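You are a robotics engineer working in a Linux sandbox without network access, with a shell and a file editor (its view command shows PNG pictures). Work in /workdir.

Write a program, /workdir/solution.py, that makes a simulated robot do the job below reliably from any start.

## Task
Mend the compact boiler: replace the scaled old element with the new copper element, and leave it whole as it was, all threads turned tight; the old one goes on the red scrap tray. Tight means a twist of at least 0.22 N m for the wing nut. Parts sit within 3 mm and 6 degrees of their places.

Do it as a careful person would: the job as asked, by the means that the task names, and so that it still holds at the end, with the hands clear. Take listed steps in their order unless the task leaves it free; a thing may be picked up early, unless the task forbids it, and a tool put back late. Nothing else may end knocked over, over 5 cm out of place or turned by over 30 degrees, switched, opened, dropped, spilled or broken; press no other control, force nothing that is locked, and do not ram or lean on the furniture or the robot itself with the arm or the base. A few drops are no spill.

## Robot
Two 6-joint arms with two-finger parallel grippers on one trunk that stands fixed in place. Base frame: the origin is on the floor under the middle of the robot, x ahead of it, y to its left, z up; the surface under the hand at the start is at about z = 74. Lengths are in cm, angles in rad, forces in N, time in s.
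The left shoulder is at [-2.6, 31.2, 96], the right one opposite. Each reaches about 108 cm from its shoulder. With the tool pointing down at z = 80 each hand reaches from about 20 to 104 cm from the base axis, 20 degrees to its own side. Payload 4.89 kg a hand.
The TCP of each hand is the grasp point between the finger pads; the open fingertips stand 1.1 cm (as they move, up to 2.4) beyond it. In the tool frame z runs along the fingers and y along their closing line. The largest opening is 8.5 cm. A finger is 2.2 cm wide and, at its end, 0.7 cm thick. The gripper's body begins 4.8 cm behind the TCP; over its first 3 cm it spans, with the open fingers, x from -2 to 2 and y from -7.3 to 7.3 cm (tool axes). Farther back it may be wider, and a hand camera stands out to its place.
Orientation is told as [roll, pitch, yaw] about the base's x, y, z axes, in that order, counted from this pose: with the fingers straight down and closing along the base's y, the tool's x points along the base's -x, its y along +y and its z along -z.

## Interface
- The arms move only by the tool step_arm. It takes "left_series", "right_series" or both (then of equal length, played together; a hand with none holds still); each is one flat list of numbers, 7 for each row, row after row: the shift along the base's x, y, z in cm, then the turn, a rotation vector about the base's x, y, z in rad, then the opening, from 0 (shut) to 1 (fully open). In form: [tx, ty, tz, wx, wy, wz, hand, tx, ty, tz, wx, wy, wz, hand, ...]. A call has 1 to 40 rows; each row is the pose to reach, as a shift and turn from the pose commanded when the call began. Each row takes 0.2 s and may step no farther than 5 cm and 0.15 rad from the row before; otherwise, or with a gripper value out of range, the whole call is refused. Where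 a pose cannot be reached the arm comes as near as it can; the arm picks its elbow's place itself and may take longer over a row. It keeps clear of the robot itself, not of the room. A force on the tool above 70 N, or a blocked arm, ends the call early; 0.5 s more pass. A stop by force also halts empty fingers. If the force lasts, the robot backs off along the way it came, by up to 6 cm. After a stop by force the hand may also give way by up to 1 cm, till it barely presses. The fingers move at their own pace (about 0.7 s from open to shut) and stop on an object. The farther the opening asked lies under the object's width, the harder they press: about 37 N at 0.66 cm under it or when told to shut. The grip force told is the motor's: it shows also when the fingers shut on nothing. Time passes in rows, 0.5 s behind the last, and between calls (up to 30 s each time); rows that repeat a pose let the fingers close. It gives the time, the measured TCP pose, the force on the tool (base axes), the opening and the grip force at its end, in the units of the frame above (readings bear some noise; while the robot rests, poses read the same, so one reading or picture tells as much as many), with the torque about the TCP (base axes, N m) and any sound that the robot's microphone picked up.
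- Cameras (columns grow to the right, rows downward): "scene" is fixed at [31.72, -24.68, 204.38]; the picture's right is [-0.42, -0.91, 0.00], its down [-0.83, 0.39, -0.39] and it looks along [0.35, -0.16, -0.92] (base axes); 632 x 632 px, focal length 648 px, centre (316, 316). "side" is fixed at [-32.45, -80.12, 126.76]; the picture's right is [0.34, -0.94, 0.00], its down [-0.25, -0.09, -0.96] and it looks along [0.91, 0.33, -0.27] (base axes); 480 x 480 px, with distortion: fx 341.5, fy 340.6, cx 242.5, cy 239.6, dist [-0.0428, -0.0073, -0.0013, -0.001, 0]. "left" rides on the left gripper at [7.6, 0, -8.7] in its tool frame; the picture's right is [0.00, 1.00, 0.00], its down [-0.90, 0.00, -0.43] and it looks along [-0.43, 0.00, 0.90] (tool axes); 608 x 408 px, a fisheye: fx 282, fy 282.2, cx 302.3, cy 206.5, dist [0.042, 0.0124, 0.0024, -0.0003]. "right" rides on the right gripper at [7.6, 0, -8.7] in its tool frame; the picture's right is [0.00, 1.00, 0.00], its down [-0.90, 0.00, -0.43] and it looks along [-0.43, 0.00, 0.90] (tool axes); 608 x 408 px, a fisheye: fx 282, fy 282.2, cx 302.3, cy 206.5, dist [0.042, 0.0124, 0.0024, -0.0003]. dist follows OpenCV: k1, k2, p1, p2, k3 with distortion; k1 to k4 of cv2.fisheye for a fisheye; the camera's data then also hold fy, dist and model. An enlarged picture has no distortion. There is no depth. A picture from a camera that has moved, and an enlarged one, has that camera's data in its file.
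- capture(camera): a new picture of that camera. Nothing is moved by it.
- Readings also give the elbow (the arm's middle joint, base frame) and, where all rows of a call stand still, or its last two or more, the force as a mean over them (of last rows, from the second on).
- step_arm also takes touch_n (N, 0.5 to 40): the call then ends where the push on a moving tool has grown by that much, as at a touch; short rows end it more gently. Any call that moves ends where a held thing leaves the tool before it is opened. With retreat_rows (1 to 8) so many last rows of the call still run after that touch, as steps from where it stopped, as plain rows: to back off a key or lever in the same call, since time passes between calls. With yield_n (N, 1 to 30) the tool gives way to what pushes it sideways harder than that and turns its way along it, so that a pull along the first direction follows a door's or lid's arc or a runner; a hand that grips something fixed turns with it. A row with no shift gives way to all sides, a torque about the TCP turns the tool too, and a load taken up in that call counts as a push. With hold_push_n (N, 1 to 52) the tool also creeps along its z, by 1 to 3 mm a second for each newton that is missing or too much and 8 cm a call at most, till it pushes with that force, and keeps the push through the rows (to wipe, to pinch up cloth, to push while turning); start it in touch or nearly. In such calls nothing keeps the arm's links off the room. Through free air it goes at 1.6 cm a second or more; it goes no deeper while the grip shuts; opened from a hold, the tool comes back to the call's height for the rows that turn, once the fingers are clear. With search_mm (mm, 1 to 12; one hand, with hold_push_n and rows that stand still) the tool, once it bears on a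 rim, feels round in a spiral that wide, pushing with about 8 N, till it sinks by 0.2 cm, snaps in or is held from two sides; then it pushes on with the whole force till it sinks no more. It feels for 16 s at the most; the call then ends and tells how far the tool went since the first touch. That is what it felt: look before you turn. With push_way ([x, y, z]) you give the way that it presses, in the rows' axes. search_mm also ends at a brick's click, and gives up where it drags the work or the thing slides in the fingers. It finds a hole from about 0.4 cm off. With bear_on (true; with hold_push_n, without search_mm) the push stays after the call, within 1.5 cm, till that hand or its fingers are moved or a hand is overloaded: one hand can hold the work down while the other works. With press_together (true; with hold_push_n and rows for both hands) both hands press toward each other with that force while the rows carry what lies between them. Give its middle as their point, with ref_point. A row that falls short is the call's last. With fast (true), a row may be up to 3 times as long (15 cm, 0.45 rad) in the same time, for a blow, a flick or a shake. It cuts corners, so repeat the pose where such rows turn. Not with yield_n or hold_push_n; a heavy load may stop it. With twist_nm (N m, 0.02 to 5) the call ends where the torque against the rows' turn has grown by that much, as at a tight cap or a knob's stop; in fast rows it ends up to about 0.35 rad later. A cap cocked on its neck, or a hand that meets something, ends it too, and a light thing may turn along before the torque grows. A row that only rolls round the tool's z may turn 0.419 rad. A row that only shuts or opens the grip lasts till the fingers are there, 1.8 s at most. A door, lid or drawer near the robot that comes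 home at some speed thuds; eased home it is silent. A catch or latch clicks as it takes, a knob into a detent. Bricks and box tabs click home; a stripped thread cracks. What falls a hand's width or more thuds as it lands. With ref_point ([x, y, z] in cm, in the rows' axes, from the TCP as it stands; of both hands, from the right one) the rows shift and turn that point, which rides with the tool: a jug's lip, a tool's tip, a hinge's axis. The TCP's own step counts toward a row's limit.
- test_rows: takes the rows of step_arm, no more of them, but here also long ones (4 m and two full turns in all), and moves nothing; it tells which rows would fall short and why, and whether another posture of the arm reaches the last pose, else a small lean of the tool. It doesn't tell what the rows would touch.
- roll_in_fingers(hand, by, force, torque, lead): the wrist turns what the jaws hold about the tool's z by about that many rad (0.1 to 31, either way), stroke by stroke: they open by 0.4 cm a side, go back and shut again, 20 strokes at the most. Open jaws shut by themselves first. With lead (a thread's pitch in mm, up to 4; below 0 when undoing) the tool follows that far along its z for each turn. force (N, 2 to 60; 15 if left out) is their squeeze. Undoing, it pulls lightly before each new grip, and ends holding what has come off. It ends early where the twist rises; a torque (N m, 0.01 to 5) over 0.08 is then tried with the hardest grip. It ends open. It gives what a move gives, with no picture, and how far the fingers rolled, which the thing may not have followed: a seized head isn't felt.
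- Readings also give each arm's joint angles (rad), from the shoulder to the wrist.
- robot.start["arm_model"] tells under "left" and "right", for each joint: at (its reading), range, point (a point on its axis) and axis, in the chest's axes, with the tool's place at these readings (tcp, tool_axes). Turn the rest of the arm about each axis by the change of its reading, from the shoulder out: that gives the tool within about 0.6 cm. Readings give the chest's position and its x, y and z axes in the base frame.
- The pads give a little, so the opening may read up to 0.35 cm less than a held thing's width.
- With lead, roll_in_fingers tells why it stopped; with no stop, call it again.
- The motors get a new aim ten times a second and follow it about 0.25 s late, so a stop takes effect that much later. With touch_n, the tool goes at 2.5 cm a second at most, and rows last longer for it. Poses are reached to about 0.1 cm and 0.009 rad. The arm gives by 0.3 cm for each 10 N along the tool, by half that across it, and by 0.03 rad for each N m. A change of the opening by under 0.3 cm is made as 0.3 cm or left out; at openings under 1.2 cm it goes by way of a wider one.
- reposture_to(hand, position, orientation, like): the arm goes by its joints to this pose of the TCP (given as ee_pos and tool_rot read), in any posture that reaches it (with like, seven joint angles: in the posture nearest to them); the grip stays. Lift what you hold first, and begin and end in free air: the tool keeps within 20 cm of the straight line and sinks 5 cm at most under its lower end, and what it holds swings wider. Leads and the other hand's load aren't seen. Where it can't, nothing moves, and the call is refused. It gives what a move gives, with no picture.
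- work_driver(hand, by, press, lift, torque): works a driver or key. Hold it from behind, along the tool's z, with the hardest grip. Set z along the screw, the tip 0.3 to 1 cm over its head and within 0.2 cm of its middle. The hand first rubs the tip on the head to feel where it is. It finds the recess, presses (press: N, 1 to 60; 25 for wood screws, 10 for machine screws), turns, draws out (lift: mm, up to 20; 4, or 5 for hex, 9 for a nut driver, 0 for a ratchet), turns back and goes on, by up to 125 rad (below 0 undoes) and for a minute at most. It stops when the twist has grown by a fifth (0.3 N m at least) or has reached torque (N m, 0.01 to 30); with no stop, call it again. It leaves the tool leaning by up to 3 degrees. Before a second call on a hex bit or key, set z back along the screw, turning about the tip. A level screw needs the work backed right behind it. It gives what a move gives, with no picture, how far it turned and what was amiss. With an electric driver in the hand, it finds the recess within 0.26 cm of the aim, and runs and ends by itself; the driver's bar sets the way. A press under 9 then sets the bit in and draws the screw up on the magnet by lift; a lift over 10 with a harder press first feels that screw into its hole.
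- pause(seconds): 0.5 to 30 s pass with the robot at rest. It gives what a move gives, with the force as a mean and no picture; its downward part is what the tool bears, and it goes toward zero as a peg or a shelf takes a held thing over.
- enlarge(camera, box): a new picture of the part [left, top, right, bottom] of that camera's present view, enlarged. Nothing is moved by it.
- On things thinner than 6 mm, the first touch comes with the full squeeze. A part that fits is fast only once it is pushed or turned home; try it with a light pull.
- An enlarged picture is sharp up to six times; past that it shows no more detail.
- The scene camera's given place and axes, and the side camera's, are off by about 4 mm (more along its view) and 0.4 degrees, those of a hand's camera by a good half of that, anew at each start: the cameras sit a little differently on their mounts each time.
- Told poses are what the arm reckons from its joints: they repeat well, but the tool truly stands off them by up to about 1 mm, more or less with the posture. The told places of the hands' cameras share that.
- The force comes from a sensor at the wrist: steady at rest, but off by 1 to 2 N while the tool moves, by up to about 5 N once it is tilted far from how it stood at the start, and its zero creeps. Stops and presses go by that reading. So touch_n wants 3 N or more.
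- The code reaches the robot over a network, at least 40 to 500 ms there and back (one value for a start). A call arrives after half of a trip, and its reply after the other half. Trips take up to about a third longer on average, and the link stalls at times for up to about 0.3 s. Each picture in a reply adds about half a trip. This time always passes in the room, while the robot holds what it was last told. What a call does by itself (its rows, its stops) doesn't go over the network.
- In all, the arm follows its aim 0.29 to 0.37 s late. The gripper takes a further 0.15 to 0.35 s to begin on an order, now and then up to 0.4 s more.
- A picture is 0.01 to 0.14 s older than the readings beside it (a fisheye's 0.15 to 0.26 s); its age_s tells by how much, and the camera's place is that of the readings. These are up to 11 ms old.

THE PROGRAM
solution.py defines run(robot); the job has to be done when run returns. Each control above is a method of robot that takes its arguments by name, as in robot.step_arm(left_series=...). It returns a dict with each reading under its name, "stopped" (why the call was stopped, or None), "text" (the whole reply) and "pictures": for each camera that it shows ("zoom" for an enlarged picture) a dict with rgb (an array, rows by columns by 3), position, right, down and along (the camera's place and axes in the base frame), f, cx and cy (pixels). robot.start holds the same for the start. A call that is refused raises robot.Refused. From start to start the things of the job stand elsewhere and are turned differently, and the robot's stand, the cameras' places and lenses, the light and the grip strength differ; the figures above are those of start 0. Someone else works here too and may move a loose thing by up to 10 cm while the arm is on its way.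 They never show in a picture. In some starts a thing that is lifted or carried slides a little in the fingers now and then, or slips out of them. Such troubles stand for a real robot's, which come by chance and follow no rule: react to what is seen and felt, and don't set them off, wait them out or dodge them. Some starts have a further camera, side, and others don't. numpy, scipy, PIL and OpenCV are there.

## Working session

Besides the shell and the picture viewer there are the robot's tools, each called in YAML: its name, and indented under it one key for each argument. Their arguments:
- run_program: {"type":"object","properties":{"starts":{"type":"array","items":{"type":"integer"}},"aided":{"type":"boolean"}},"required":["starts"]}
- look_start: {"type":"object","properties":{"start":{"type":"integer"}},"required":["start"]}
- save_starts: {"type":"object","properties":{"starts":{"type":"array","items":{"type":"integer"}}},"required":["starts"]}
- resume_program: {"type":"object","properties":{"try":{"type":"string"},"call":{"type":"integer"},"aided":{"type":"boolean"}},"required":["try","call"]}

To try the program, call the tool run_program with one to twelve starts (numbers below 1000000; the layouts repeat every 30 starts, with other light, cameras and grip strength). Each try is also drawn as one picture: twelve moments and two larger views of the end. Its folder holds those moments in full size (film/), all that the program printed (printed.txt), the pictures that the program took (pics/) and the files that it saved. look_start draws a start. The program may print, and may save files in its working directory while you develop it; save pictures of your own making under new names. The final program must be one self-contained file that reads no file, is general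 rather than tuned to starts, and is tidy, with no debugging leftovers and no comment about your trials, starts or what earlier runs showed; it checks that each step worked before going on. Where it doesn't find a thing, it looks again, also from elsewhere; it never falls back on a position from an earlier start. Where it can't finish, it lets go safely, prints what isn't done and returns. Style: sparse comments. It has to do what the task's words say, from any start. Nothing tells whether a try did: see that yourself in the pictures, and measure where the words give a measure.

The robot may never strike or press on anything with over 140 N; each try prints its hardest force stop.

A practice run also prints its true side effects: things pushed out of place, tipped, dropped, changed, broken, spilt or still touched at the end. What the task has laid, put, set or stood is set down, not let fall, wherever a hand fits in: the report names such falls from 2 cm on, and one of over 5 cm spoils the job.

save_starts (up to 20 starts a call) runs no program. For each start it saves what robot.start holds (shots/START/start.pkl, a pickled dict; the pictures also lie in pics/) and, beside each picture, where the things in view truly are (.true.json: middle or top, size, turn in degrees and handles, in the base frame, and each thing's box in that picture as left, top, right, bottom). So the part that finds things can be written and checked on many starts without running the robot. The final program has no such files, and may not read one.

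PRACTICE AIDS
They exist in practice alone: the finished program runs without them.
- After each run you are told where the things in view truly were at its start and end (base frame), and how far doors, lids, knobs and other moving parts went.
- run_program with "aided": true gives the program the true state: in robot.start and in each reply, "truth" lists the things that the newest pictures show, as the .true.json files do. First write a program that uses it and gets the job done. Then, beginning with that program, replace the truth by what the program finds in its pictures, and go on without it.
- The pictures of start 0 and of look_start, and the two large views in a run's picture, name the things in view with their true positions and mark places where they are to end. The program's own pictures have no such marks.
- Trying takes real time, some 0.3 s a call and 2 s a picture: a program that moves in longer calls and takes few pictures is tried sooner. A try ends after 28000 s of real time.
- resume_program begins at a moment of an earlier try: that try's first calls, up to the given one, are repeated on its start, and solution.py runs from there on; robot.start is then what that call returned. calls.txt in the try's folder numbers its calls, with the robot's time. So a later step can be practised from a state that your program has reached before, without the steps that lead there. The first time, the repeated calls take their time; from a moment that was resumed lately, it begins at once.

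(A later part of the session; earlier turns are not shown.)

View /tmp/a.png

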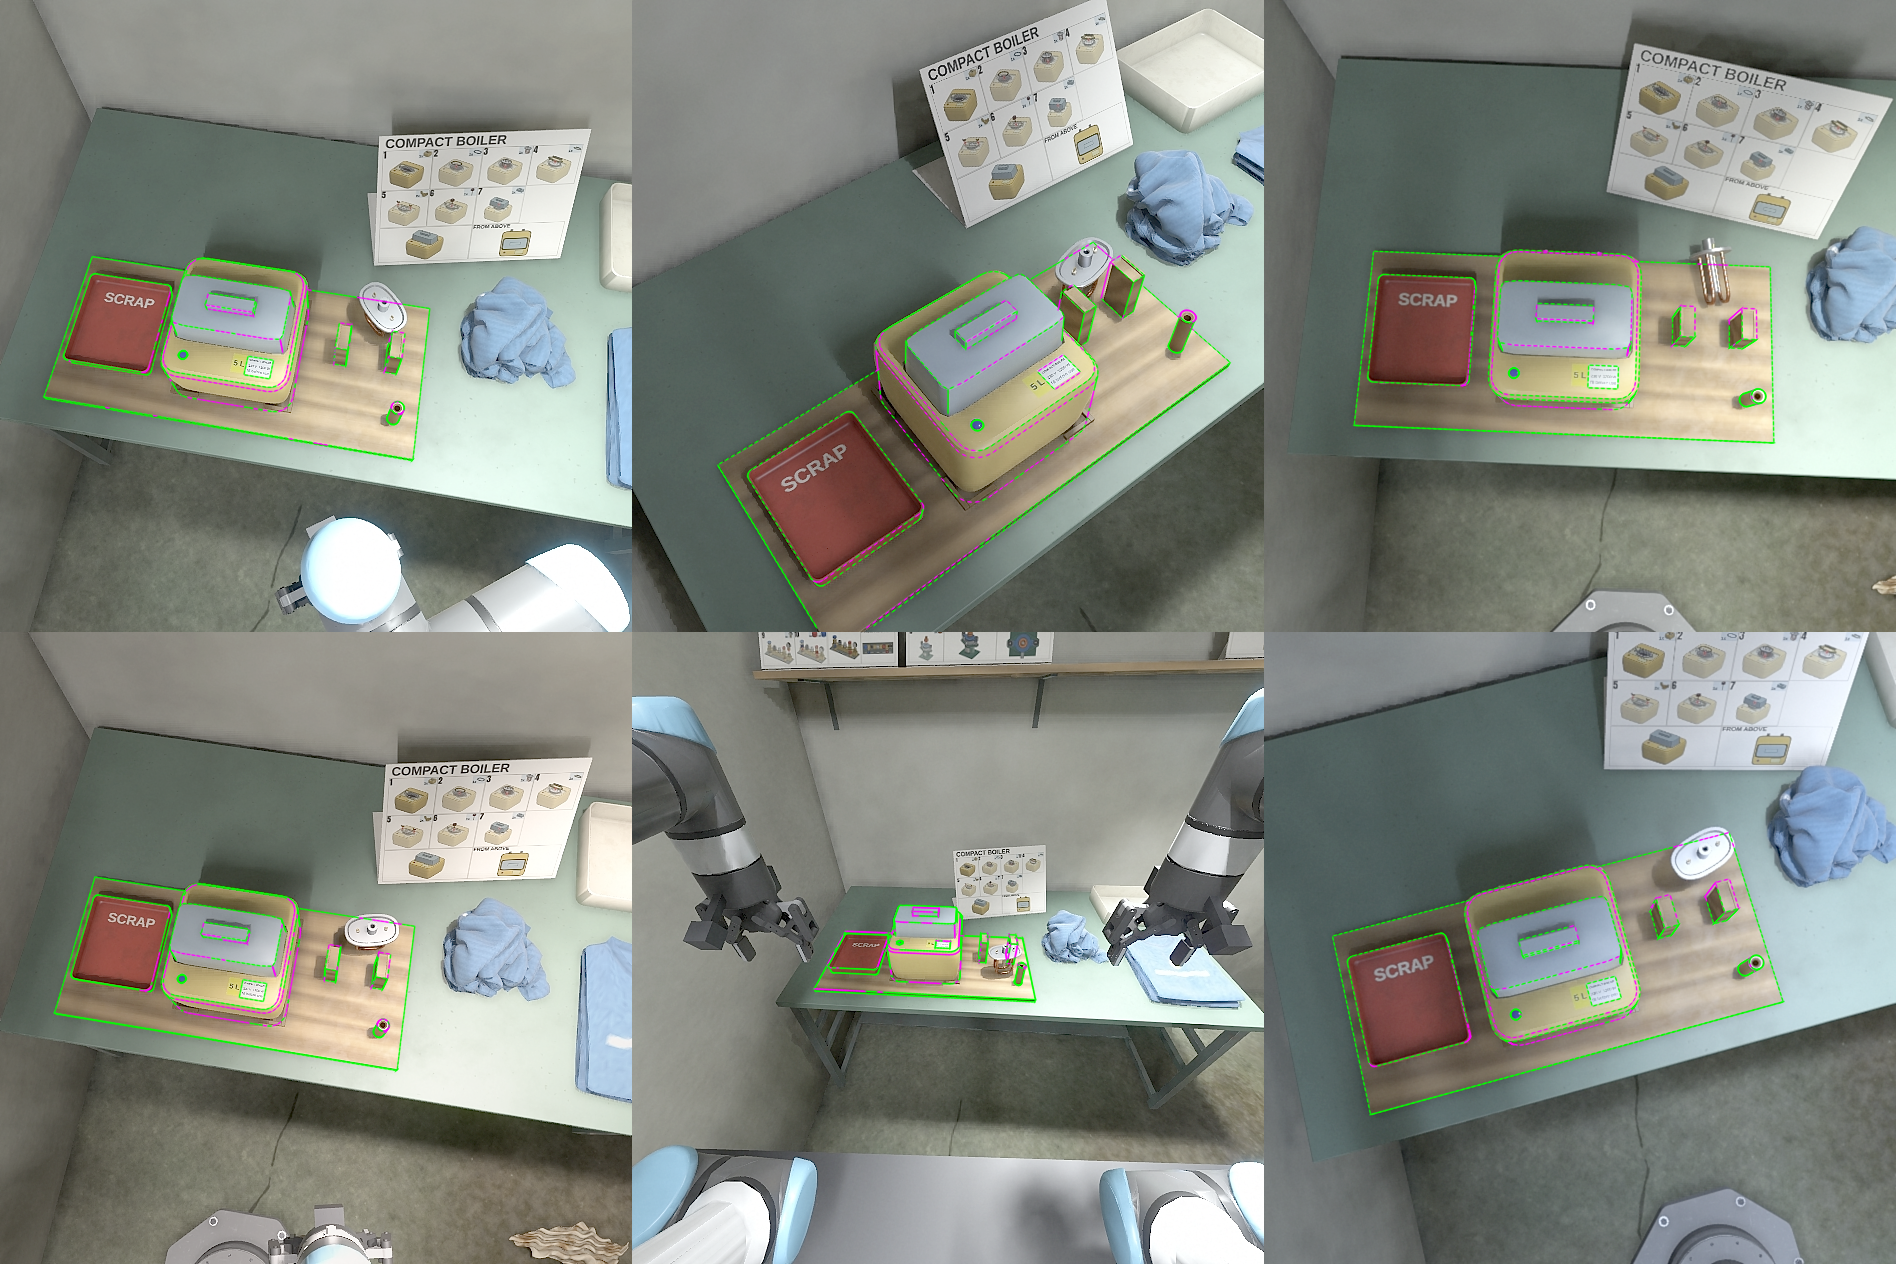

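```bash
cd /workdir && ls -la . src dev runs && cat src/a_geom.py src/b_shape.py
```

```text
.:
total 40
drwxr-xr-x  8 agent agent 4096 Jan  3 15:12 .
drwxr-xr-x 22 root  root  4096 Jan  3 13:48 ..
drwxr-xr-x  2 agent agent 4096 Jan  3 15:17 dev
drwxr-xr-x  2 agent agent 4096 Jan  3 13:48 pics
drwxr-xr-x 23 agent agent 4096 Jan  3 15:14 runs
drwxr-xr-x 17 agent agent 4096 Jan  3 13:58 shots
-rw-r--r--  1 agent agent 5340 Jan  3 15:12 solution.py
drwxr-xr-x  2 agent agent 4096 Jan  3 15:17 src
drwxr-xr-x  3 agent agent 4096 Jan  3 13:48 start0

dev:
total 84
drwxr-xr-x 2 agent agent 4096 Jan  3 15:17 .
drwxr-xr-x 8 agent agent 4096 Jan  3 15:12 ..
-rw-r--r-- 1 agent agent 4992 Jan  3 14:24 base0.py
-rw-r--r-- 1 agent agent  798 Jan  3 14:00 e1.py
-rw-r--r-- 1 agent agent  578 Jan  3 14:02 e2.py
-rw-r--r-- 1 agent agent  894 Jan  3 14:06 e3.py
-rw-r--r-- 1 agent agent 1235 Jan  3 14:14 e4.py
-rw-r--r-- 1 agent agent 1786 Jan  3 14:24 e5.py
-rw-r--r-- 1 agent agent 1401 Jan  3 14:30 e6.py
-rw-r--r-- 1 agent agent 2690 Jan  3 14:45 e7.py
-rw-r--r-- 1 agent agent  978 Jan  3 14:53 e8.py
-rw-r--r-- 1 agent agent  348 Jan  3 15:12 e9.py
-rw-r--r-- 1 agent agent 1692 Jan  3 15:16 lib.py
-rwxr-xr-x 1 agent agent   66 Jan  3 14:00 mk.sh
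-rw-r--r-- 1 agent agent 1675 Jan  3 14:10 rect.py
-rw-r--r-- 1 agent agent  636 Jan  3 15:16 rectz.py
-rw-r--r-- 1 agent agent  327 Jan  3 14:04 tile.py
-rw-r--r-- 1 agent agent  849 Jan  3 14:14 tri.py
-rw-r--r-- 1 agent agent 1610 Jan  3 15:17 tune.py

runs:
total 92
drwxr-xr-x 23 agent agent 4096 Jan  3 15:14 .
drwxr-xr-x  8 agent agent 4096 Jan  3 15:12 ..
drwxr-xr-x  4 agent agent 4096 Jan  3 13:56 001_start0
drwxr-xr-x  4 agent agent 4096 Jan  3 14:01 003_start8
drwxr-xr-x  4 agent agent 4096 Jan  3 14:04 004_start8
drwxr-xr-x  4 agent agent 4096 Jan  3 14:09 005_start8
drwxr-xr-x  4 agent agent 4096 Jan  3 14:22 006_start8
drwxr-xr-x  4 agent agent 4096 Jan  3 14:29 007_start8
drwxr-xr-x  4 agent agent 4096 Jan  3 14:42 008_start8
drwxr-xr-x  4 agent agent 4096 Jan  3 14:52 009_start8
drwxr-xr-x  4 agent agent 4096 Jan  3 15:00 010_start8
drwxr-xr-x  4 agent agent 4096 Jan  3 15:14 011_start0
drwxr-xr-x  4 agent agent 4096 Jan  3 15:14 011_start1
drwxr-xr-x  4 agent agent 4096 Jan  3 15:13 011_start11
drwxr-xr-x  4 agent agent 4096 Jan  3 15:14 011_start12
drwxr-xr-x  4 agent agent 4096 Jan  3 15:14 011_start13
drwxr-xr-x  4 agent agent 4096 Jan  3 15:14 011_start14
drwxr-xr-x  4 agent agent 4096 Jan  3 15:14 011_start2
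drwxr-xr-x  4 agent agent 4096 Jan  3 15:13 011_start3
drwxr-xr-x  4 agent agent 4096 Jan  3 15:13 011_start4
drwxr-xr-x  4 agent agent 4096 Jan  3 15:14 011_start5
drwxr-xr-x  4 agent agent 4096 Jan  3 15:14 011_start7
drwxr-xr-x  4 agent agent 4096 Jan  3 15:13 011_start9

src:
total 40
drwxr-xr-x 2 agent agent 4096 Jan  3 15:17 .
drwxr-xr-x 8 agent agent 4096 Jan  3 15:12 ..
-rw-r--r-- 1 agent agent 2239 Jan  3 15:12 a_geom.py
-rw-r--r-- 1 agent agent 4487 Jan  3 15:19 b_shape.py
-rw-r--r-- 1 agent agent 4458 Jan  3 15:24 c_parts.py
-rw-r--r-- 1 agent agent 9998 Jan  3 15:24 d_vision.py
import itertools
import math

import cv2
import numpy as np
from scipy.spatial import ConvexHull

X, Y, Z = np.eye(3)
DOWN = np.diag([-1.0, 1.0, -1.0])


class Trouble(Exception):
    """A step did not work."""


class Slipped(Trouble):
    """The part is no longer in the fingers."""


# ---------------------------------------------------------------- poses

def rot(vector):
    return cv2.Rodrigues(np.asarray(vector, float))[0]


def rotvec(R):
    axis = np.array([R[2, 1] - R[1, 2], R[0, 2] - R[2, 0], R[1, 0] - R[0, 1]]) / 2
    sine, cosine = np.linalg.norm(axis), (np.trace(R[:3, :3]) - 1) / 2
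    if cosine > -0.99:
        return axis * (math.atan2(sine, cosine) / max(sine, 1e-12))
    outer = (R[:3, :3] + R[:3, :3].T) / 2 - cosine * np.eye(3)
    way = unit(outer[np.argmax(np.diag(outer))])
    return way * math.atan2(sine, cosine) * (1 if way @ axis >= 0 else -1)


def unit(vector):
    return vector / np.maximum(np.linalg.norm(vector, axis=-1, keepdims=True), 1e-12)


def wrap(angle, period=2 * math.pi):
    return (angle + period / 2) % period - period / 2


def pose(position=(0, 0, 0), R=np.eye(3)):
    T = np.eye(4)
    T[:3, :3], T[:3, 3] = R, position
    return T


def flat(x, y, z=0.0, yaw=0.0):
    return pose((x, y, z), rot(Z * yaw))


def inv(T):
    return pose(-T[:3, :3].T @ T[:3, 3], T[:3, :3].T)


def apply(T, points):
    return np.asarray(points, float) @ T[:3, :3].T + T[:3, 3]


def shifted(T, shift):
    return pose(T[:3, 3] + shift, T[:3, :3])


def turned(T, vector, about):
    R = rot(vector)
    return pose(about + R @ (T[:3, 3] - about), R @ T[:3, :3])


def between(A, B, share):
    R = rot(rotvec(B[:3, :3] @ A[:3, :3].T) * share) @ A[:3, :3]
    return pose(A[:3, 3] + (B[:3, 3] - A[:3, 3]) * share, R)


def gap(A, B):
    return np.linalg.norm(A[:3, 3] - B[:3, 3]), np.linalg.norm(rotvec(A[:3, :3] @ B[:3, :3].T))


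def heading(vector):
    return math.atan2(vector[1], vector[0])


def lean(axis):
    """The level rotation vector that takes the vertical onto this axis."""
    return unit(np.cross(Z, axis)) * math.acos(np.clip(axis[2], -1, 1))


def tilt(T):
    return math.acos(np.clip(T[2, 2], -1, 1))


def yaw_of(T):
    return heading(rot(-lean(T[:3, 2])) @ T[:3, 0])
# ---------------------------------------------------------------- shapes

def ring(points, z):
    return np.c_[points, np.full(len(points), z)]


def circle(radius, x=0.0, y=0.0, count=24):
    return oval(radius, radius, 2, count) + (x, y)


def oval(a, b, power, count=40):
    angle = (np.arange(count) + 0.5) * 2 * math.pi / count
    c, s = np.cos(angle), np.sin(angle)
    radius = (np.abs(c) ** power + np.abs(s) ** power) ** (-1 / power)
    return np.c_[a * radius * c, b * radius * s]


def plate(x0, x1, y0, y1, corner=0.0, steps=1):
    """A rectangle with cut (one step) or rounded corners."""
    points = []
    for k, (x, y) in enumerate([(x1 - corner, y1 - corner), (x0 + corner, y1 - corner),
                                (x0 + corner, y0 + corner), (x1 - corner, y0 + corner)]):
        for angle in (k + np.linspace(0, 1, steps + 1 if corner else 1)) * math.pi / 2:
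            points.append((x + corner * math.cos(angle), y + corner * math.sin(angle)))
    return np.array(points)


def fourfold(quarter):
    quarter = np.array(quarter, float)
    half = np.vstack([quarter, quarter[::-1] * (-1, 1)])
    return np.vstack([half, -half])


def prism(outline, z0, z1, top=None):
    return np.vstack([ring(outline, z0), ring(outline if top is None else top, z1)])


def box(x0, x1, y0, y1, z0, z1):
    return prism(plate(x0, x1, y0, y1), z0, z1)


def rod(a, b, radius):
    a, b = np.array(a, float), np.array(b, float)
    return apply(pose(a, rot(lean(unit(b - a)))), prism(circle(radius, count=16), 0, np.linalg.norm(b - a)))


def mirrored(*solids):
    """The solids and their copies half a turn round the vertical."""
    return [*solids, *(solid * (-1, -1, 1) for solid in solids)]


class Shape:
    """Convex solids with sample points along their edges; marks are closed lines drawn on them."""

    def __init__(self, solids, marks=(), spacing=0.5, plain=()):
        self.planes, self.corners, samples = [], [], []
        for index, points in enumerate([*solids, *plain]):
            hull = ConvexHull(points)
            self.planes.append(np.unique(hull.equations.round(5), axis=0))
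            self.corners.append(points[hull.vertices])
            if index >= len(solids):
                continue
            for face, k in itertools.product(range(len(hull.simplices)), range(3)):
                other = hull.neighbors[face, k]
                n1, n2 = hull.equations[face, :3], hull.equations[other, :3]
                if face < other and n1 @ n2 < 0.9999:
                    samples.append((*points[np.delete(hull.simplices[face], k)], n1, n2, (n1 @ n2 < 0.87, 0, 0)))
        for line in marks:
            samples += [(a, b, Z, Z, (1, 1, 0)) for a, b in zip(line, np.roll(line, -1, axis=0))]
        samples = np.array(samples, float).reshape(-1, 5, 3)
        length = np.linalg.norm(samples[:, 1] - samples[:, 0], axis=1)
        counts = np.maximum(1, np.round(length / spacing)).astype(int)
        share = np.concatenate([[], *((np.arange(n) + 0.5) / n for n in counts)])[:, None]
        a, b, self.side1, self.side2, kind = np.repeat(samples, counts, axis=0).transpose(1, 0, 2)
        self.points, self.ways = a + (b - a) * share, unit(b - a)
        self.crease, self.drawn = kind[:, 0] > 0, kind[:, 1]
        self.weights = np.repeat(length / counts, counts) / spacing
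        self.hull = np.vstack(self.corners)

    def hides(self, eye, points):
        hidden = np.zeros(len(points), bool)
        for planes in self.planes:
            start = planes[:, :3] @ eye + planes[:, 3] + 0.03
            end = points @ planes[:, :3].T + planes[:, 3] + 0.03
            with np.errstate(divide='ignore', invalid='ignore'):
                crossing = start / (start - end)
            enter = np.where(start > 0, np.where(end < 0, crossing, 9), 0).max(axis=1)
            leave = np.where((start <= 0) & (end > 0), crossing, 1).min(axis=1)
            hidden |= enter < leave
        return hidden

    def edges(self, eye):
        """The samples that show as edges from this place."""
        sight = eye - self.points
        front1, front2 = (sight * self.side1).sum(1) > 0, (sight * self.side2).sum(1) > 0
        index = np.flatnonzero((front1 != front2) | (front1 & self.crease))
        return index[~self.hides(eye, self.points[index] + 0.3 * self.drawn[index, None] * Z)]

    def distance(self, points):
        return np.min([(points @ planes[:, :3].T + planes[:, 3]).max(axis=1) for planes in self.planes], axis=0)
```

```bash
cd /workdir && cat src/c_parts.py src/d_vision.py
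```

```text
# The boiler, the board and the table have their origin on the floor under the element, x away from the robot.
TABLE_TOP, BOARD_TOP, BOILER_TOP = 74.0, 75.2, 90.2
STUD, TUBE = 7.8, np.array([-10.2, -33.1, 83.6])
BOARD_SOLIDS = [box(-17.7, 15.3, -38, 38, TABLE_TOP, BOARD_TOP), prism(circle(1.2, *TUBE[:2]), BOARD_TOP, TUBE[2]),
                box(-0.7, 4.7, -32.6, -30.1, BOARD_TOP, 84.9), box(-0.7, 4.7, -22.0, -19.5, BOARD_TOP, 84.9)]
CASE = prism(plate(-13.0, 12.4, -12.4, 12.4, 3.6, 5), 75.8, 89.4, plate(-12.8, 12.2, -12.2, 12.2, 3.5, 5))
CASE_TOP = ring(plate(-12.25, 11.65, -11.6, 11.6, 3.0, 5), BOILER_TOP)
CASE_MARKS = [ring(plate(-10.62, -6.96, -8.78, -3.97), BOILER_TOP), ring(circle(0.8, -8.75, 8.0), BOILER_TOP + 0.05)]
COVER_SOLIDS = [prism(fourfold([(5.42, 8.05), (5.1, 10.17), (4.27, 10.62)]), 0, 6.6,
                      fourfold([(5.1, 7.75), (4.8, 9.93), (3.87, 10.26)])), box(-1.2, 1.2, -4.35, 4.35, 6.6, 8.35)]
TRAY_SOLID = prism(plate(-9.6, 9.6, -8.7, 8.7, 1.0, 4), 0, 3.0, plate(-10, 10, -9, 9, 1.1, 4))

ROOM = Shape([], plain=[box(-23.5, 55, -125, 49, 70, TABLE_TOP), box(-150, 60, 50, 60, 0, 200),
                        box(21, 45, -60, -5, TABLE_TOP, 106), box(-3, 25, -75, -44, TABLE_TOP, 84),
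                        box(-22, 18, -115, -70, TABLE_TOP, 79)])
BOARD = Shape(BOARD_SOLIDS, [ring(circle(0.6, *TUBE[:2]), TUBE[2] - 0.25)], 0.5,
              plain=[box(-0.7, 4.7, -32.6, -32.1, 84.9, 85.5), box(-0.7, 4.7, -20.0, -19.5, 84.9, 85.5)])
BOILER = Shape([prism(oval(4.17, 6.35, 2.6), 89.4, 90.68),
                *mirrored(prism(circle(0.89, 0, STUD), 89.4, 90.8),
                          np.vstack([prism(circle(0.39, 0, STUD), 90.8, 92.43), ring(circle(0.3, 0, STUD), 92.6)]))],
               [ring(fourfold([(5.81, 8.44), (5.48, 10.36), (4.5, 11.0)]), BOILER_TOP), *CASE_MARKS], 0.3,
               plain=[CASE, box(-12.2, -5.9, -11.5, 11.5, 89.4, BOILER_TOP), box(5.9, 11.6, -11.5, 11.5, 89.4, BOILER_TOP)])
SHUT_SOLIDS = [np.vstack([CASE, CASE_TOP]), *(solid + 89.4 * Z for solid in COVER_SOLIDS)]
SHUT_BOILER = Shape(SHUT_SOLIDS, CASE_MARKS, 0.5)
BENCH = Shape([*SHUT_SOLIDS, *BOARD_SOLIDS, TRAY_SOLID + (0, 26.5, BOARD_TOP)], CASE_MARKS, 1.0)
TRAY = Shape([TRAY_SOLID], [ring(plate(-9.7, 9.7, -8.7, 8.7, 1.0, 4), 3.0)], 0.6)
TRAY_WALLS = Shape([], plain=[box(-10, 10, -9, 9, 0, 0.4),
                              *mirrored(box(9.4, 10, -9, 9, 0, 3), box(-10, 10, 8.4, 9, 0, 3))])
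COVER = Shape(COVER_SOLIDS)
THERMOSTAT = Shape([np.vstack([prism(circle(2.0), 0, 1.76), ring(circle(1.8), 1.97)]), prism(circle(0.3), -7.9, 0)],
                   [ring(circle(0.72), 2.0)], 0.2)
WING = np.array([(x, y, z) for x in (-0.18, 0.18)
                 for y, z in [(0.55, 0.25), (1.66, 0.94), (1.79, 1.93), (1.31, 2.11), (0.55, 0.95)]])
NUT = Shape([prism(circle(0.78), 0, 1.04), *mirrored(WING)], [ring(circle(0.43), 1.04)], 0.12)
FRAME = Shape(mirrored(box(2.55, 2.8, -5.78, 5.78, 0, 1.38), box(2.0, 2.8, -5.78, 5.78, 0, 0.27),
                       box(-2.0, 2.0, 4.43, 5.78, 0, 0.27), box(-1.19, 1.19, 5.78, 7.04, 0, 0.27),
                       prism(circle(1.2, 0, STUD), 0, 0.27)), mirrored(ring(circle(0.48, 0, STUD), 0.27)), 0.3)
ELEMENT = Shape([prism(oval(3.6, 5.8, 2.6), 0, 0.5), prism(circle(1.1), 0.3, 3.0), prism(circle(0.58), -6.9, 0),
                 *mirrored(prism(circle(0.38, 1.35, 2.95), -7.8, 0), prism(circle(0.38, 1.35, -2.95), -7.8, 0),
                           rod((1.35, -1.9, -8.82), (1.35, 1.9, -8.82), 0.38),
                           prism(circle(0.38, 0, 3.0), 0.3, 0.8), box(-0.04, 0.04, 2.69, 3.31, 0.8, 1.66))],
                [ring(oval(3.0, 5.2, 2.6), 0.6), ring(circle(0.41), 2.86)], 0.3)


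def fingertip(opening):
    return np.interp(opening, [0, 1.5, 4.6, 7.0, 8.5], [2.4, 2.35, 2.0, 1.55, 1.1])


def hand_solids(opening):
    y, tip = opening / 2, fingertip(opening)
    knuckle = 5.2 + 0.25 * opening
    pad = box(-1.15, 1.15, y, y + 0.8, tip - 3.8, tip)
    finger = np.vstack([ring(plate(-0.7, 0.7, y + 0.7, y + 1.4), tip - 0.8),
                        ring(plate(-0.7, 0.7, y + 0.7, y + 2.0), tip - 3.8)])
    link = np.vstack([ring(plate(-1.7, 1.7, y + 0.4, y + 1.9), tip - 3.7),
                      ring(plate(-1.1, 1.1, y + 0.4, y + 3.9), tip - 4.2), ring(plate(-2.0, 2.0, 0.6, knuckle), -7.8)])
    return [*mirrored(pad, finger, link), box(-3.0, 3.0, -3.8, 3.8, -8.0, -6.0)]


def hand_shape(opening):
    return Shape([], plain=hand_solids(opening))
# ---------------------------------------------------------------- vision

MOUNT_SPREAD = np.array([0.25, 0.25, 0.4, 0.005, 0.005, 0.005])


class View:
    """A picture with its camera; a hand camera's place is corrected by its arm's calibration."""

    def __init__(self, picture, arm=None):
        self.lens, self.arm, self.rgb = picture, arm, np.asarray(picture['rgb'])
        axes = np.array([picture[key] for key in ('right', 'down', 'along')], float).T
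        left, _, right = np.linalg.svd(axes)
        self.told = pose(picture['position'], left @ right)
        self.hand = [(hand_shape(arm.width), arm.pose)] if arm else []
        self.fields = {}

    @property
    def frame(self):
        return self.told @ twist(self.arm.mount) if self.arm else self.told

    def project(self, points, frame=None):
        local = apply(inv(self.frame if frame is None else frame), points)
        return lens_pixels(self.lens, local)

    def contains(self, pixels, border=3):
        height, width = self.rgb.shape[:2]
        return ((pixels > border) & (pixels < (width - 1 - border, height - 1 - border))).all(axis=-1)

    def scale(self, point):
        """Pixels for each cm at this point."""
        return self.lens['f'] / max(apply(inv(self.frame), point)[2], 1.0)

    def field(self, level):
        """Squared colour gradient with doubled angle, at a level of the picture pyramid."""
        if level not in self.fields:
            image = np.log(self.rgb.astype(np.float32) + 14)
            for _ in range(level):
                image = cv2.pyrDown(image)
            image = cv2.GaussianBlur(image, (0, 0), 0.7 if level else 1.1)
            grey = image.mean(axis=2, keepdims=True)
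            image = grey * 0.5 + (image - grey) * 1.5
            dx, dy = (cv2.Sobel(image, cv2.CV_32F, *order) / 8 for order in ((1, 0), (0, 1)))
            field = np.dstack([(dx * dx - dy * dy).sum(axis=2), (2 * dx * dy).sum(axis=2)])
            floor = max(0.012 ** 2, 6 * np.median(np.linalg.norm(field, axis=2)))
            self.fields[level] = field / np.float32(floor)
        return self.fields[level]

    def free(self, level):
        """One where the hand does not cover the picture."""
        mask = np.ones(self.field(level).shape[:2], np.float32)
        for shape, T in self.hand:
            for corners in shape.corners:
                pixels = np.clip(self.project(apply(T, corners)) / 2 ** level, -4000, 4000).astype(np.int32)
                cv2.fillConvexPoly(mask, cv2.convexHull(pixels), 0)
        return cv2.erode(mask, None)

    def visible(self, shape, T, others=()):
        eye = self.frame[:3, 3]
        index = shape.edges(apply(inv(T), eye))
        points = apply(T, shape.points[index])
        keep = self.contains(self.project(points))
        for other, place in [*others, *self.hand]:
            back = inv(place)
            keep[keep] = ~other.hides(apply(back, eye), apply(back, points[keep]))
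        return index[keep]

    def normals(self, points, ways):
        pixels = self.project(points)
        along = unit(self.project(points + 0.02 * ways) - pixels)
        return pixels, along[:, ::-1] * (1, -1)

    def match(self, pixels, normals, blur):
        """For each sample the offset to the edge across it and the trust in that, both soft by blur pixels."""
        level = int(np.clip(math.log2(max(blur / 2.5, 1)), 0, 3))
        size = 2 ** level
        span = math.ceil(2.5 * blur / size) + 2
        steps = np.arange(-span, span + 1)
        grid = pixels[:, None] / size + normals[:, None] * steps[:, None]
        field = cv2.remap(self.field(level), grid.astype(np.float32), None, cv2.INTER_LINEAR)
        power = np.maximum((field * doubled(normals)[:, None]).sum(axis=2), 0)
        before, here, after = (np.sqrt(power[:, k:2 * span - 1 + k]) for k in range(3))
        peak = (here > before) & (here >= after)
        offsets = (steps[1:-1] + peak * 0.5 * (after - before) / np.maximum(2 * here - before - after, 1e-6)) * size
        votes = peak * here ** 2 / (here ** 2 + 1) * np.exp(-0.5 * (offsets / blur) ** 2)
        chosen = votes * np.sqrt(here)
        return (chosen * offsets).sum(axis=1) / (chosen.sum(axis=1) + 1e-9), votes.max(axis=1)


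def lens_pixels(lens, local):
    x, y, z = np.moveaxis(local, -1, 0)
    k = lens.get('dist')
    if lens.get('model') == 'fisheye':
        radius = np.hypot(x, y) + 1e-9
        angle = np.arctan2(radius, z)
        gain = angle * np.polyval([*k[3::-1], 1], angle ** 2) / radius
    else:
        gain = 1 / np.maximum(z, 1e-3)
        if k is not None:
            square = np.minimum((x * x + y * y) * gain ** 2, 2)
            gain = gain * (1 + k[0] * square + k[1] * square ** 2)
    return np.stack([lens['cx'] + lens['f'] * gain * x, lens['cy'] + lens.get('fy', lens['f']) * gain * y], axis=-1)


def doubled(normals):
    return np.c_[normals[:, 0] ** 2 - normals[:, 1] ** 2, 2 * normals[:, 0] * normals[:, 1]]


def twist(numbers):
    return pose(numbers[:3], rot(numbers[3:]))


def support(shape, T, views, others=()):
    """The share of the expected edges that the pictures show."""
    found = total = 0.0
    for view in views:
        index = view.visible(shape, T, others)
        if len(index):
            pixels, normals = view.normals(apply(T, shape.points[index]), shape.ways[index] @ T[:3, :3].T)
            blur = max(1.0, 0.035 * view.scale(shape_middle(shape, T)))
            found += view.match(pixels, normals, blur)[1] @ shape.weights[index]
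            total += shape.weights[index].sum()
    return found / (total + 5)


def shape_middle(shape, T):
    return apply(T, (shape.hull.min(axis=0) + shape.hull.max(axis=0)) / 2)


def fit(shape, start, views, spread, reach, others=(), axes=None, calibrate=None):
    """Refines a pose on the edges within reach (cm). spread holds its six uncertainties in the given axes.

    With calibrate, that arm's camera mount is refined along with it."""
    axes = start if axes is None else axes
    rest = inv(axes) @ start
    mount = calibrate.mount.copy() if calibrate else np.zeros(6)
    numbers = np.r_[np.zeros(6), mount]
    sigma = np.r_[np.maximum(spread, 1e-5), MOUNT_SPREAD if calibrate else np.full(6, 1e-5)]
    free = np.flatnonzero(sigma > 2e-5)

    def pixels_at(view, points, values):
        frame = view.told @ twist(values[6:]) if calibrate and view.arm is calibrate else None
        return view.project(apply(axes @ twist(values[:6]) @ rest, points), frame)

    T, chosen = start, None
    softness = [*np.geomspace(max(reach / 2, 0.04), 0.04, 3 + int(3 * math.log2(max(reach / 0.08, 1)))), 0.03, 0.03]
    for step, soft in enumerate(softness):
        if step % 3 == 0:
            chosen = [view.visible(shape, T, others) for view in views]
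        H, g = np.diag(sigma[free] ** -2.0), -numbers[free] / sigma[free] ** 2
        for view, index in zip(views, chosen):
            if not len(index):
                continue
            points = shape.points[index]
            pixels, normals = view.normals(apply(T, points), shape.ways[index] @ T[:3, :3].T)
            blur = max(1.0, soft * view.scale(shape_middle(shape, T)))
            offsets, trust = view.match(pixels, normals, blur)
            J = np.array([((pixels_at(view, points, numbers + 1e-4 * np.eye(12)[k]) - pixels) * normals).sum(axis=1)
                          for k in free]) / 1e-4
            weight = trust * shape.weights[index] / (1.5 * blur) ** 2
            H, g = H + (J * weight) @ J.T, g + J @ (weight * offsets)
        numbers[free] += np.linalg.solve(H, g)
        T = axes @ twist(numbers[:6]) @ rest
        if calibrate:
            calibrate.mount = numbers[6:].copy()
    return T, support(shape, T, views, others)


def search(shape, stances, places, step, views, count):
    """The best few poses among all stances set at all places, which lie on a grid of that step."""
    scores = np.zeros((len(stances), len(places)))
    for view in views:
        distance = np.linalg.norm(places.mean(axis=0) - view.frame[:3, 3])
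        tiles = np.unique(np.floor(places / (distance / 2.5)), axis=0, return_inverse=True)[1].ravel()
        for tile in range(tiles.max() + 1):
            members = np.flatnonzero(tiles == tile)
            middle = places[members].mean(axis=0)
            size = step * view.scale(shape_middle(shape, shifted(stances[0], middle)))
            level = int(np.clip(round(math.log2(max(size / 2.5, 1))), 0, 4))
            field = view.field(level)
            field = field / (np.linalg.norm(field, axis=2, keepdims=True) + 2)
            field = cv2.GaussianBlur(field * view.free(level)[..., None], (0, 0), max(0.5, 0.25 * size / 2 ** level))
            for row, stance in enumerate(stances):
                index = shape.edges(apply(inv(shifted(stance, middle)), view.frame[:3, 3]))
                length = np.cumsum(shape.weights[index])
                index = index[np.searchsorted(length, (np.arange(120) + 0.5) / 120 * length[-1])]
                points = apply(stance, shape.points[index])
                normals = view.normals(points + middle, shape.ways[index] @ stance[:3, :3].T)[1]
                pixels = (view.project(points + places[members, None]) / 2 ** level).astype(np.float32)
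                seen = (cv2.remap(field, pixels, None, cv2.INTER_LINEAR) * doubled(normals)).sum(axis=2)
                scores[row, members] += np.maximum(seen, -0.2).mean(axis=1)
    found = []
    for best in np.argsort(-scores, axis=None)[:60 * count]:
        row, column = divmod(best, len(places))
        T = shifted(stances[row], places[column])
        if len(found) < count and all(np.any(np.greater(gap(T, other), (2.5 * step, 0.3))) for other in found):
            found.append(T)
    return found


def grid(middle, span, step):
    steps = [np.arange(-round(half / step), round(half / step) + 1) * step for half in np.broadcast_to(span, 2)]
    return np.array([(x, y, 0) for x in steps[0] for y in steps[1]]) + middle
```

```bash
cd /workdir && cat dev/lib.py dev/base0.py
```

```text
import glob,os,pickle
import numpy as np
np.set_printoptions(precision=3, suppress=True, linewidth=170)
for _f in sorted(glob.glob('/workdir/src/[a-z]_*.py')):
    exec(compile(open(_f).read(),_f,'exec'),globals())
class FakeArm:
    def __init__(s): s.mount=np.zeros(6); s.width=8.5; s.pose=np.eye(4)
def load(run,arm=None,widths={}):
    out=[]
    for i,s in enumerate(pickle.load(open(f'/workdir/runs/{run}/shots.pkl','rb'))):
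        if arm: arm.pose=pose(s['p'],s['R']); arm.width=widths.get(i,8.5)
        v=View(s['pic'],arm); v.tag=s['tag']; v.truth=s.get('truth'); v.tool=pose(s['p'],s['R']); out.append(v)
    return out
def overlay(view,items,others=(),up=1.0,gamma=0.6):
    im=(255*(view.rgb/255.)**gamma).astype(np.uint8)
    im=cv2.resize(im,None,fx=up,fy=up,interpolation=cv2.INTER_CUBIC)
    for k,(shape,T) in enumerate(items):
        idx=view.visible(shape,T,[o for j,o in enumerate(items) if j!=k]+list(others))
        if not len(idx): continue
        px,n=view.normals(apply(T,shape.points[idx]),shape.ways[idx]@T[:3,:3].T)
        tr=view.match(px,n,max(1,0.035*view.scale(shape_middle(shape,T))))[1]
        for p,nn,t in zip(px,n,tr):
            p=(p+.5)*up-.5; d=np.array([nn[1],-nn[0]])*2
            cv2.line(im,tuple(((p-d)*16).astype(int).tolist()),tuple(((p+d)*16).astype(int).tolist()),(0,255,0) if t>0.4 else (255,0,255),1,cv2.LINE_AA,4)
    return im
def show(ims,cols,path='/tmp/a.png'):
    h=max(i.shape[0] for i in ims); w=max(i.shape[1] for i in ims)
    W=np.zeros((h*((len(ims)+cols-1)//cols),w*cols,3),np.uint8)
    for j,im in enumerate(ims): W[j//cols*h:j//cols*h+im.shape[0],j%cols*w:j%cols*w+im.shape[1]]=im
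    cv2.imwrite(path,W[...,::-1])
import math, time, json, pickle
import numpy as np, cv2
from scipy.spatial.transform import Rotation as Rot
np.set_printoptions(precision=3, suppress=True, linewidth=160)
R0 = np.diag([-1.0, 1.0, -1.0])
def rv(v): return Rot.from_rotvec(np.asarray(v, float)).as_matrix()
def rz(a): return rv([0, 0, a])
def down(yaw, tilt=0.0): return rz(yaw) @ rv([0, -tilt, 0]) @ R0
class Arm:
    def __init__(s, robot, side):
        s.robot, s.side = robot, side
        s.take(robot.start); s.cp, s.cR = s.p.copy(), s.R.copy(); s.g = min(1.0, s.width / 8.5)
        if s.grip > 5: s.g = 0
    def take(s, r):
        k = s.side + '_'
        s.r = r
        s.p = np.array(r[k + 'ee_pos']); s.R = Rot.from_euler('xyz', r[k + 'tool_rot']).as_matrix() @ R0
        s.f = np.array(r[k + 'ft_force']); s.tq = np.array(r[k + 'ft_torque'])
        s.width = r[k + 'opening']; s.grip = r[k + 'grasp_force']; s.q = np.array(r[k + 'joint angles'])
    def log(s, tag=''):
        print(f"{tag} t={s.r['t']} p={s.p} rot={s.r[s.side+'_tool_rot']} f={s.f} tq={s.tq} w={s.width} g={s.grip}")
        ex=[l for l in s.r['text'].split('\n') if not l.startswith(('t:','left_','right_','chest','left joints','right joints'))]
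        if ex: print('    ', ex)
    def sync(s): s.cp, s.cR = s.p.copy(), s.R.copy()
    def path(s, pts, step=4.0, turn=0.14, hold=1, **kw):
        rows = []; p, R = s.cp, s.cR; g = s.g
        for q in pts:
            p1 = np.array(q[0], float); R1 = q[1] if len(q) > 1 and q[1] is not None else R
            g = q[2] if len(q) > 2 else g
            w = Rot.from_matrix(R1 @ R.T).as_rotvec()
            n = max(1, math.ceil(max(np.linalg.norm(p1 - p) / step, np.linalg.norm(w) / turn)))
            rows += [(p + (p1 - p) * i / n, rv(w * i / n) @ R, g) for i in range(1, n + 1)]
            p, R = p1, R1
        rows += [rows[-1]] * hold
        while rows:
            k = 0; flat = []
            for p, R, g in rows[:40]:
                w = Rot.from_matrix(R @ s.cR.T).as_rotvec()
                if np.linalg.norm(w) > 2.8: break
                flat += [*(p - s.cp), *w, g]; k += 1
            s.take(s.robot.step_arm(**{s.side + '_series': [float(x) for x in flat]}, **kw))
            s.cp, s.cR, s.g = rows[k - 1]; rows = rows[k:]
            if s.r['stopped'] or 'out of reach' in s.r['text']:
                s.sync(); break
        return s.r
    def go(s, p, R=None, g=None, **kw): return s.path([(p, R, s.g if g is None else g)], **kw)
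    def by(s, d, **kw): return s.go(s.cp + np.array(d, float), **kw)
    def jaw(s, cm, hold=4): return s.go(s.cp, g=cm / 8.5, hold=hold)
def truth(r, name):
    for t in r.get('truth', []):
        if t['name'] == name: return t
CAMP = np.array([7.6, 0, -8.7]); CAMR = np.array([[0, 1, 0], [-0.9025, 0, -0.4307], [-0.4307, 0, 0.9025]])
def fish(arm, P, cam):
    c = CAMR @ (arm.R.T @ (np.asarray(P) - arm.p) - CAMP)
    r = math.hypot(c[0], c[1]); th = math.atan2(r, c[2]); k = cam['dist']
    d = th * (1 + k[0] * th**2 + k[1] * th**4 + k[2] * th**6 + k[3] * th**8)
    return np.array([cam['cx'] + cam['f'] * d * c[0] / max(r, 1e-9), cam['cy'] + cam['fy'] * d * c[1] / max(r, 1e-9)]), np.linalg.norm(c)
LENS = dict(f=282., fy=282.2, cx=302.3, cy=206.5, dist=[0.042, 0.0124, 0.0024, -0.0003])
SHOTS = []
def zoom(arm, P, rad, tag=''):
    uv, d = fish(arm, P, LENS); h = max(40, 282 * math.atan(rad / d))
    box = [max(0, uv[0] - h), max(0, uv[1] - h), min(608, uv[0] + h), min(408, uv[1] + h)]
    r = arm.robot.enlarge(camera=arm.side, box=[int(b) for b in box])
    SHOTS.append(dict(tag=tag, pic=r['pictures']['zoom'], truth=r.get('truth'), p=arm.p, R=arm.R, side=arm.side))
    pickle.dump(SHOTS, open('shots.pkl', 'wb'))
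    return r
def aim(P, yaw, tilt, dist):
    R = down(yaw, tilt)
    return np.asarray(P) - R @ (CAMP + CAMR[2] * dist), R

def tr(r, name):
    return [(t['centre'], t['yaw'], t['tilt']) for t in r.get('truth', []) if t['name'] == name]
def settle(a, p, R, n=3):
    a.go(p, R)
    for i in range(n):
        e = np.asarray(p) - a.p; w = Rot.from_matrix(R @ a.R.T).as_rotvec()
        print('   settle', e, w)
        if np.linalg.norm(e) < 0.02 and np.linalg.norm(w) < 0.003: break
        a.go(a.cp + e, rv(w) @ a.cR, hold=0)
    a.cp, a.cR = np.array(p, float), R
def play(a, rows, **kw):
    flat = []; last = np.zeros(3)
    for p, R, g in rows:
        w = Rot.from_matrix(R @ a.cR.T).as_rotvec(); n = np.linalg.norm(w)
        if n > 1e-6:
            w2 = w * (1 - 2 * math.pi / n)
            if np.linalg.norm(w2 - last) < np.linalg.norm(w - last): w = w2
        last = w
        flat += [*(p - a.cp), *w, g]
    a.take(a.robot.step_arm(**{a.side + '_series': [float(x) for x in flat]}, **kw))
    a.cp, a.cR, a.g = rows[-1]
    if a.r['stopped'] or 'out of reach' in a.r['text']: a.sync()
def roll(p0, p1, y0, y1, g, step=0.4):
    n = math.ceil(abs(y1 - y0) / step)
    return [(p0 + (p1 - p0) * i / n, down(y0 + (y1 - y0) * i / n), g) for i in range(1, n + 1)]
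UP = np.array([0, 0, 1.0])
```

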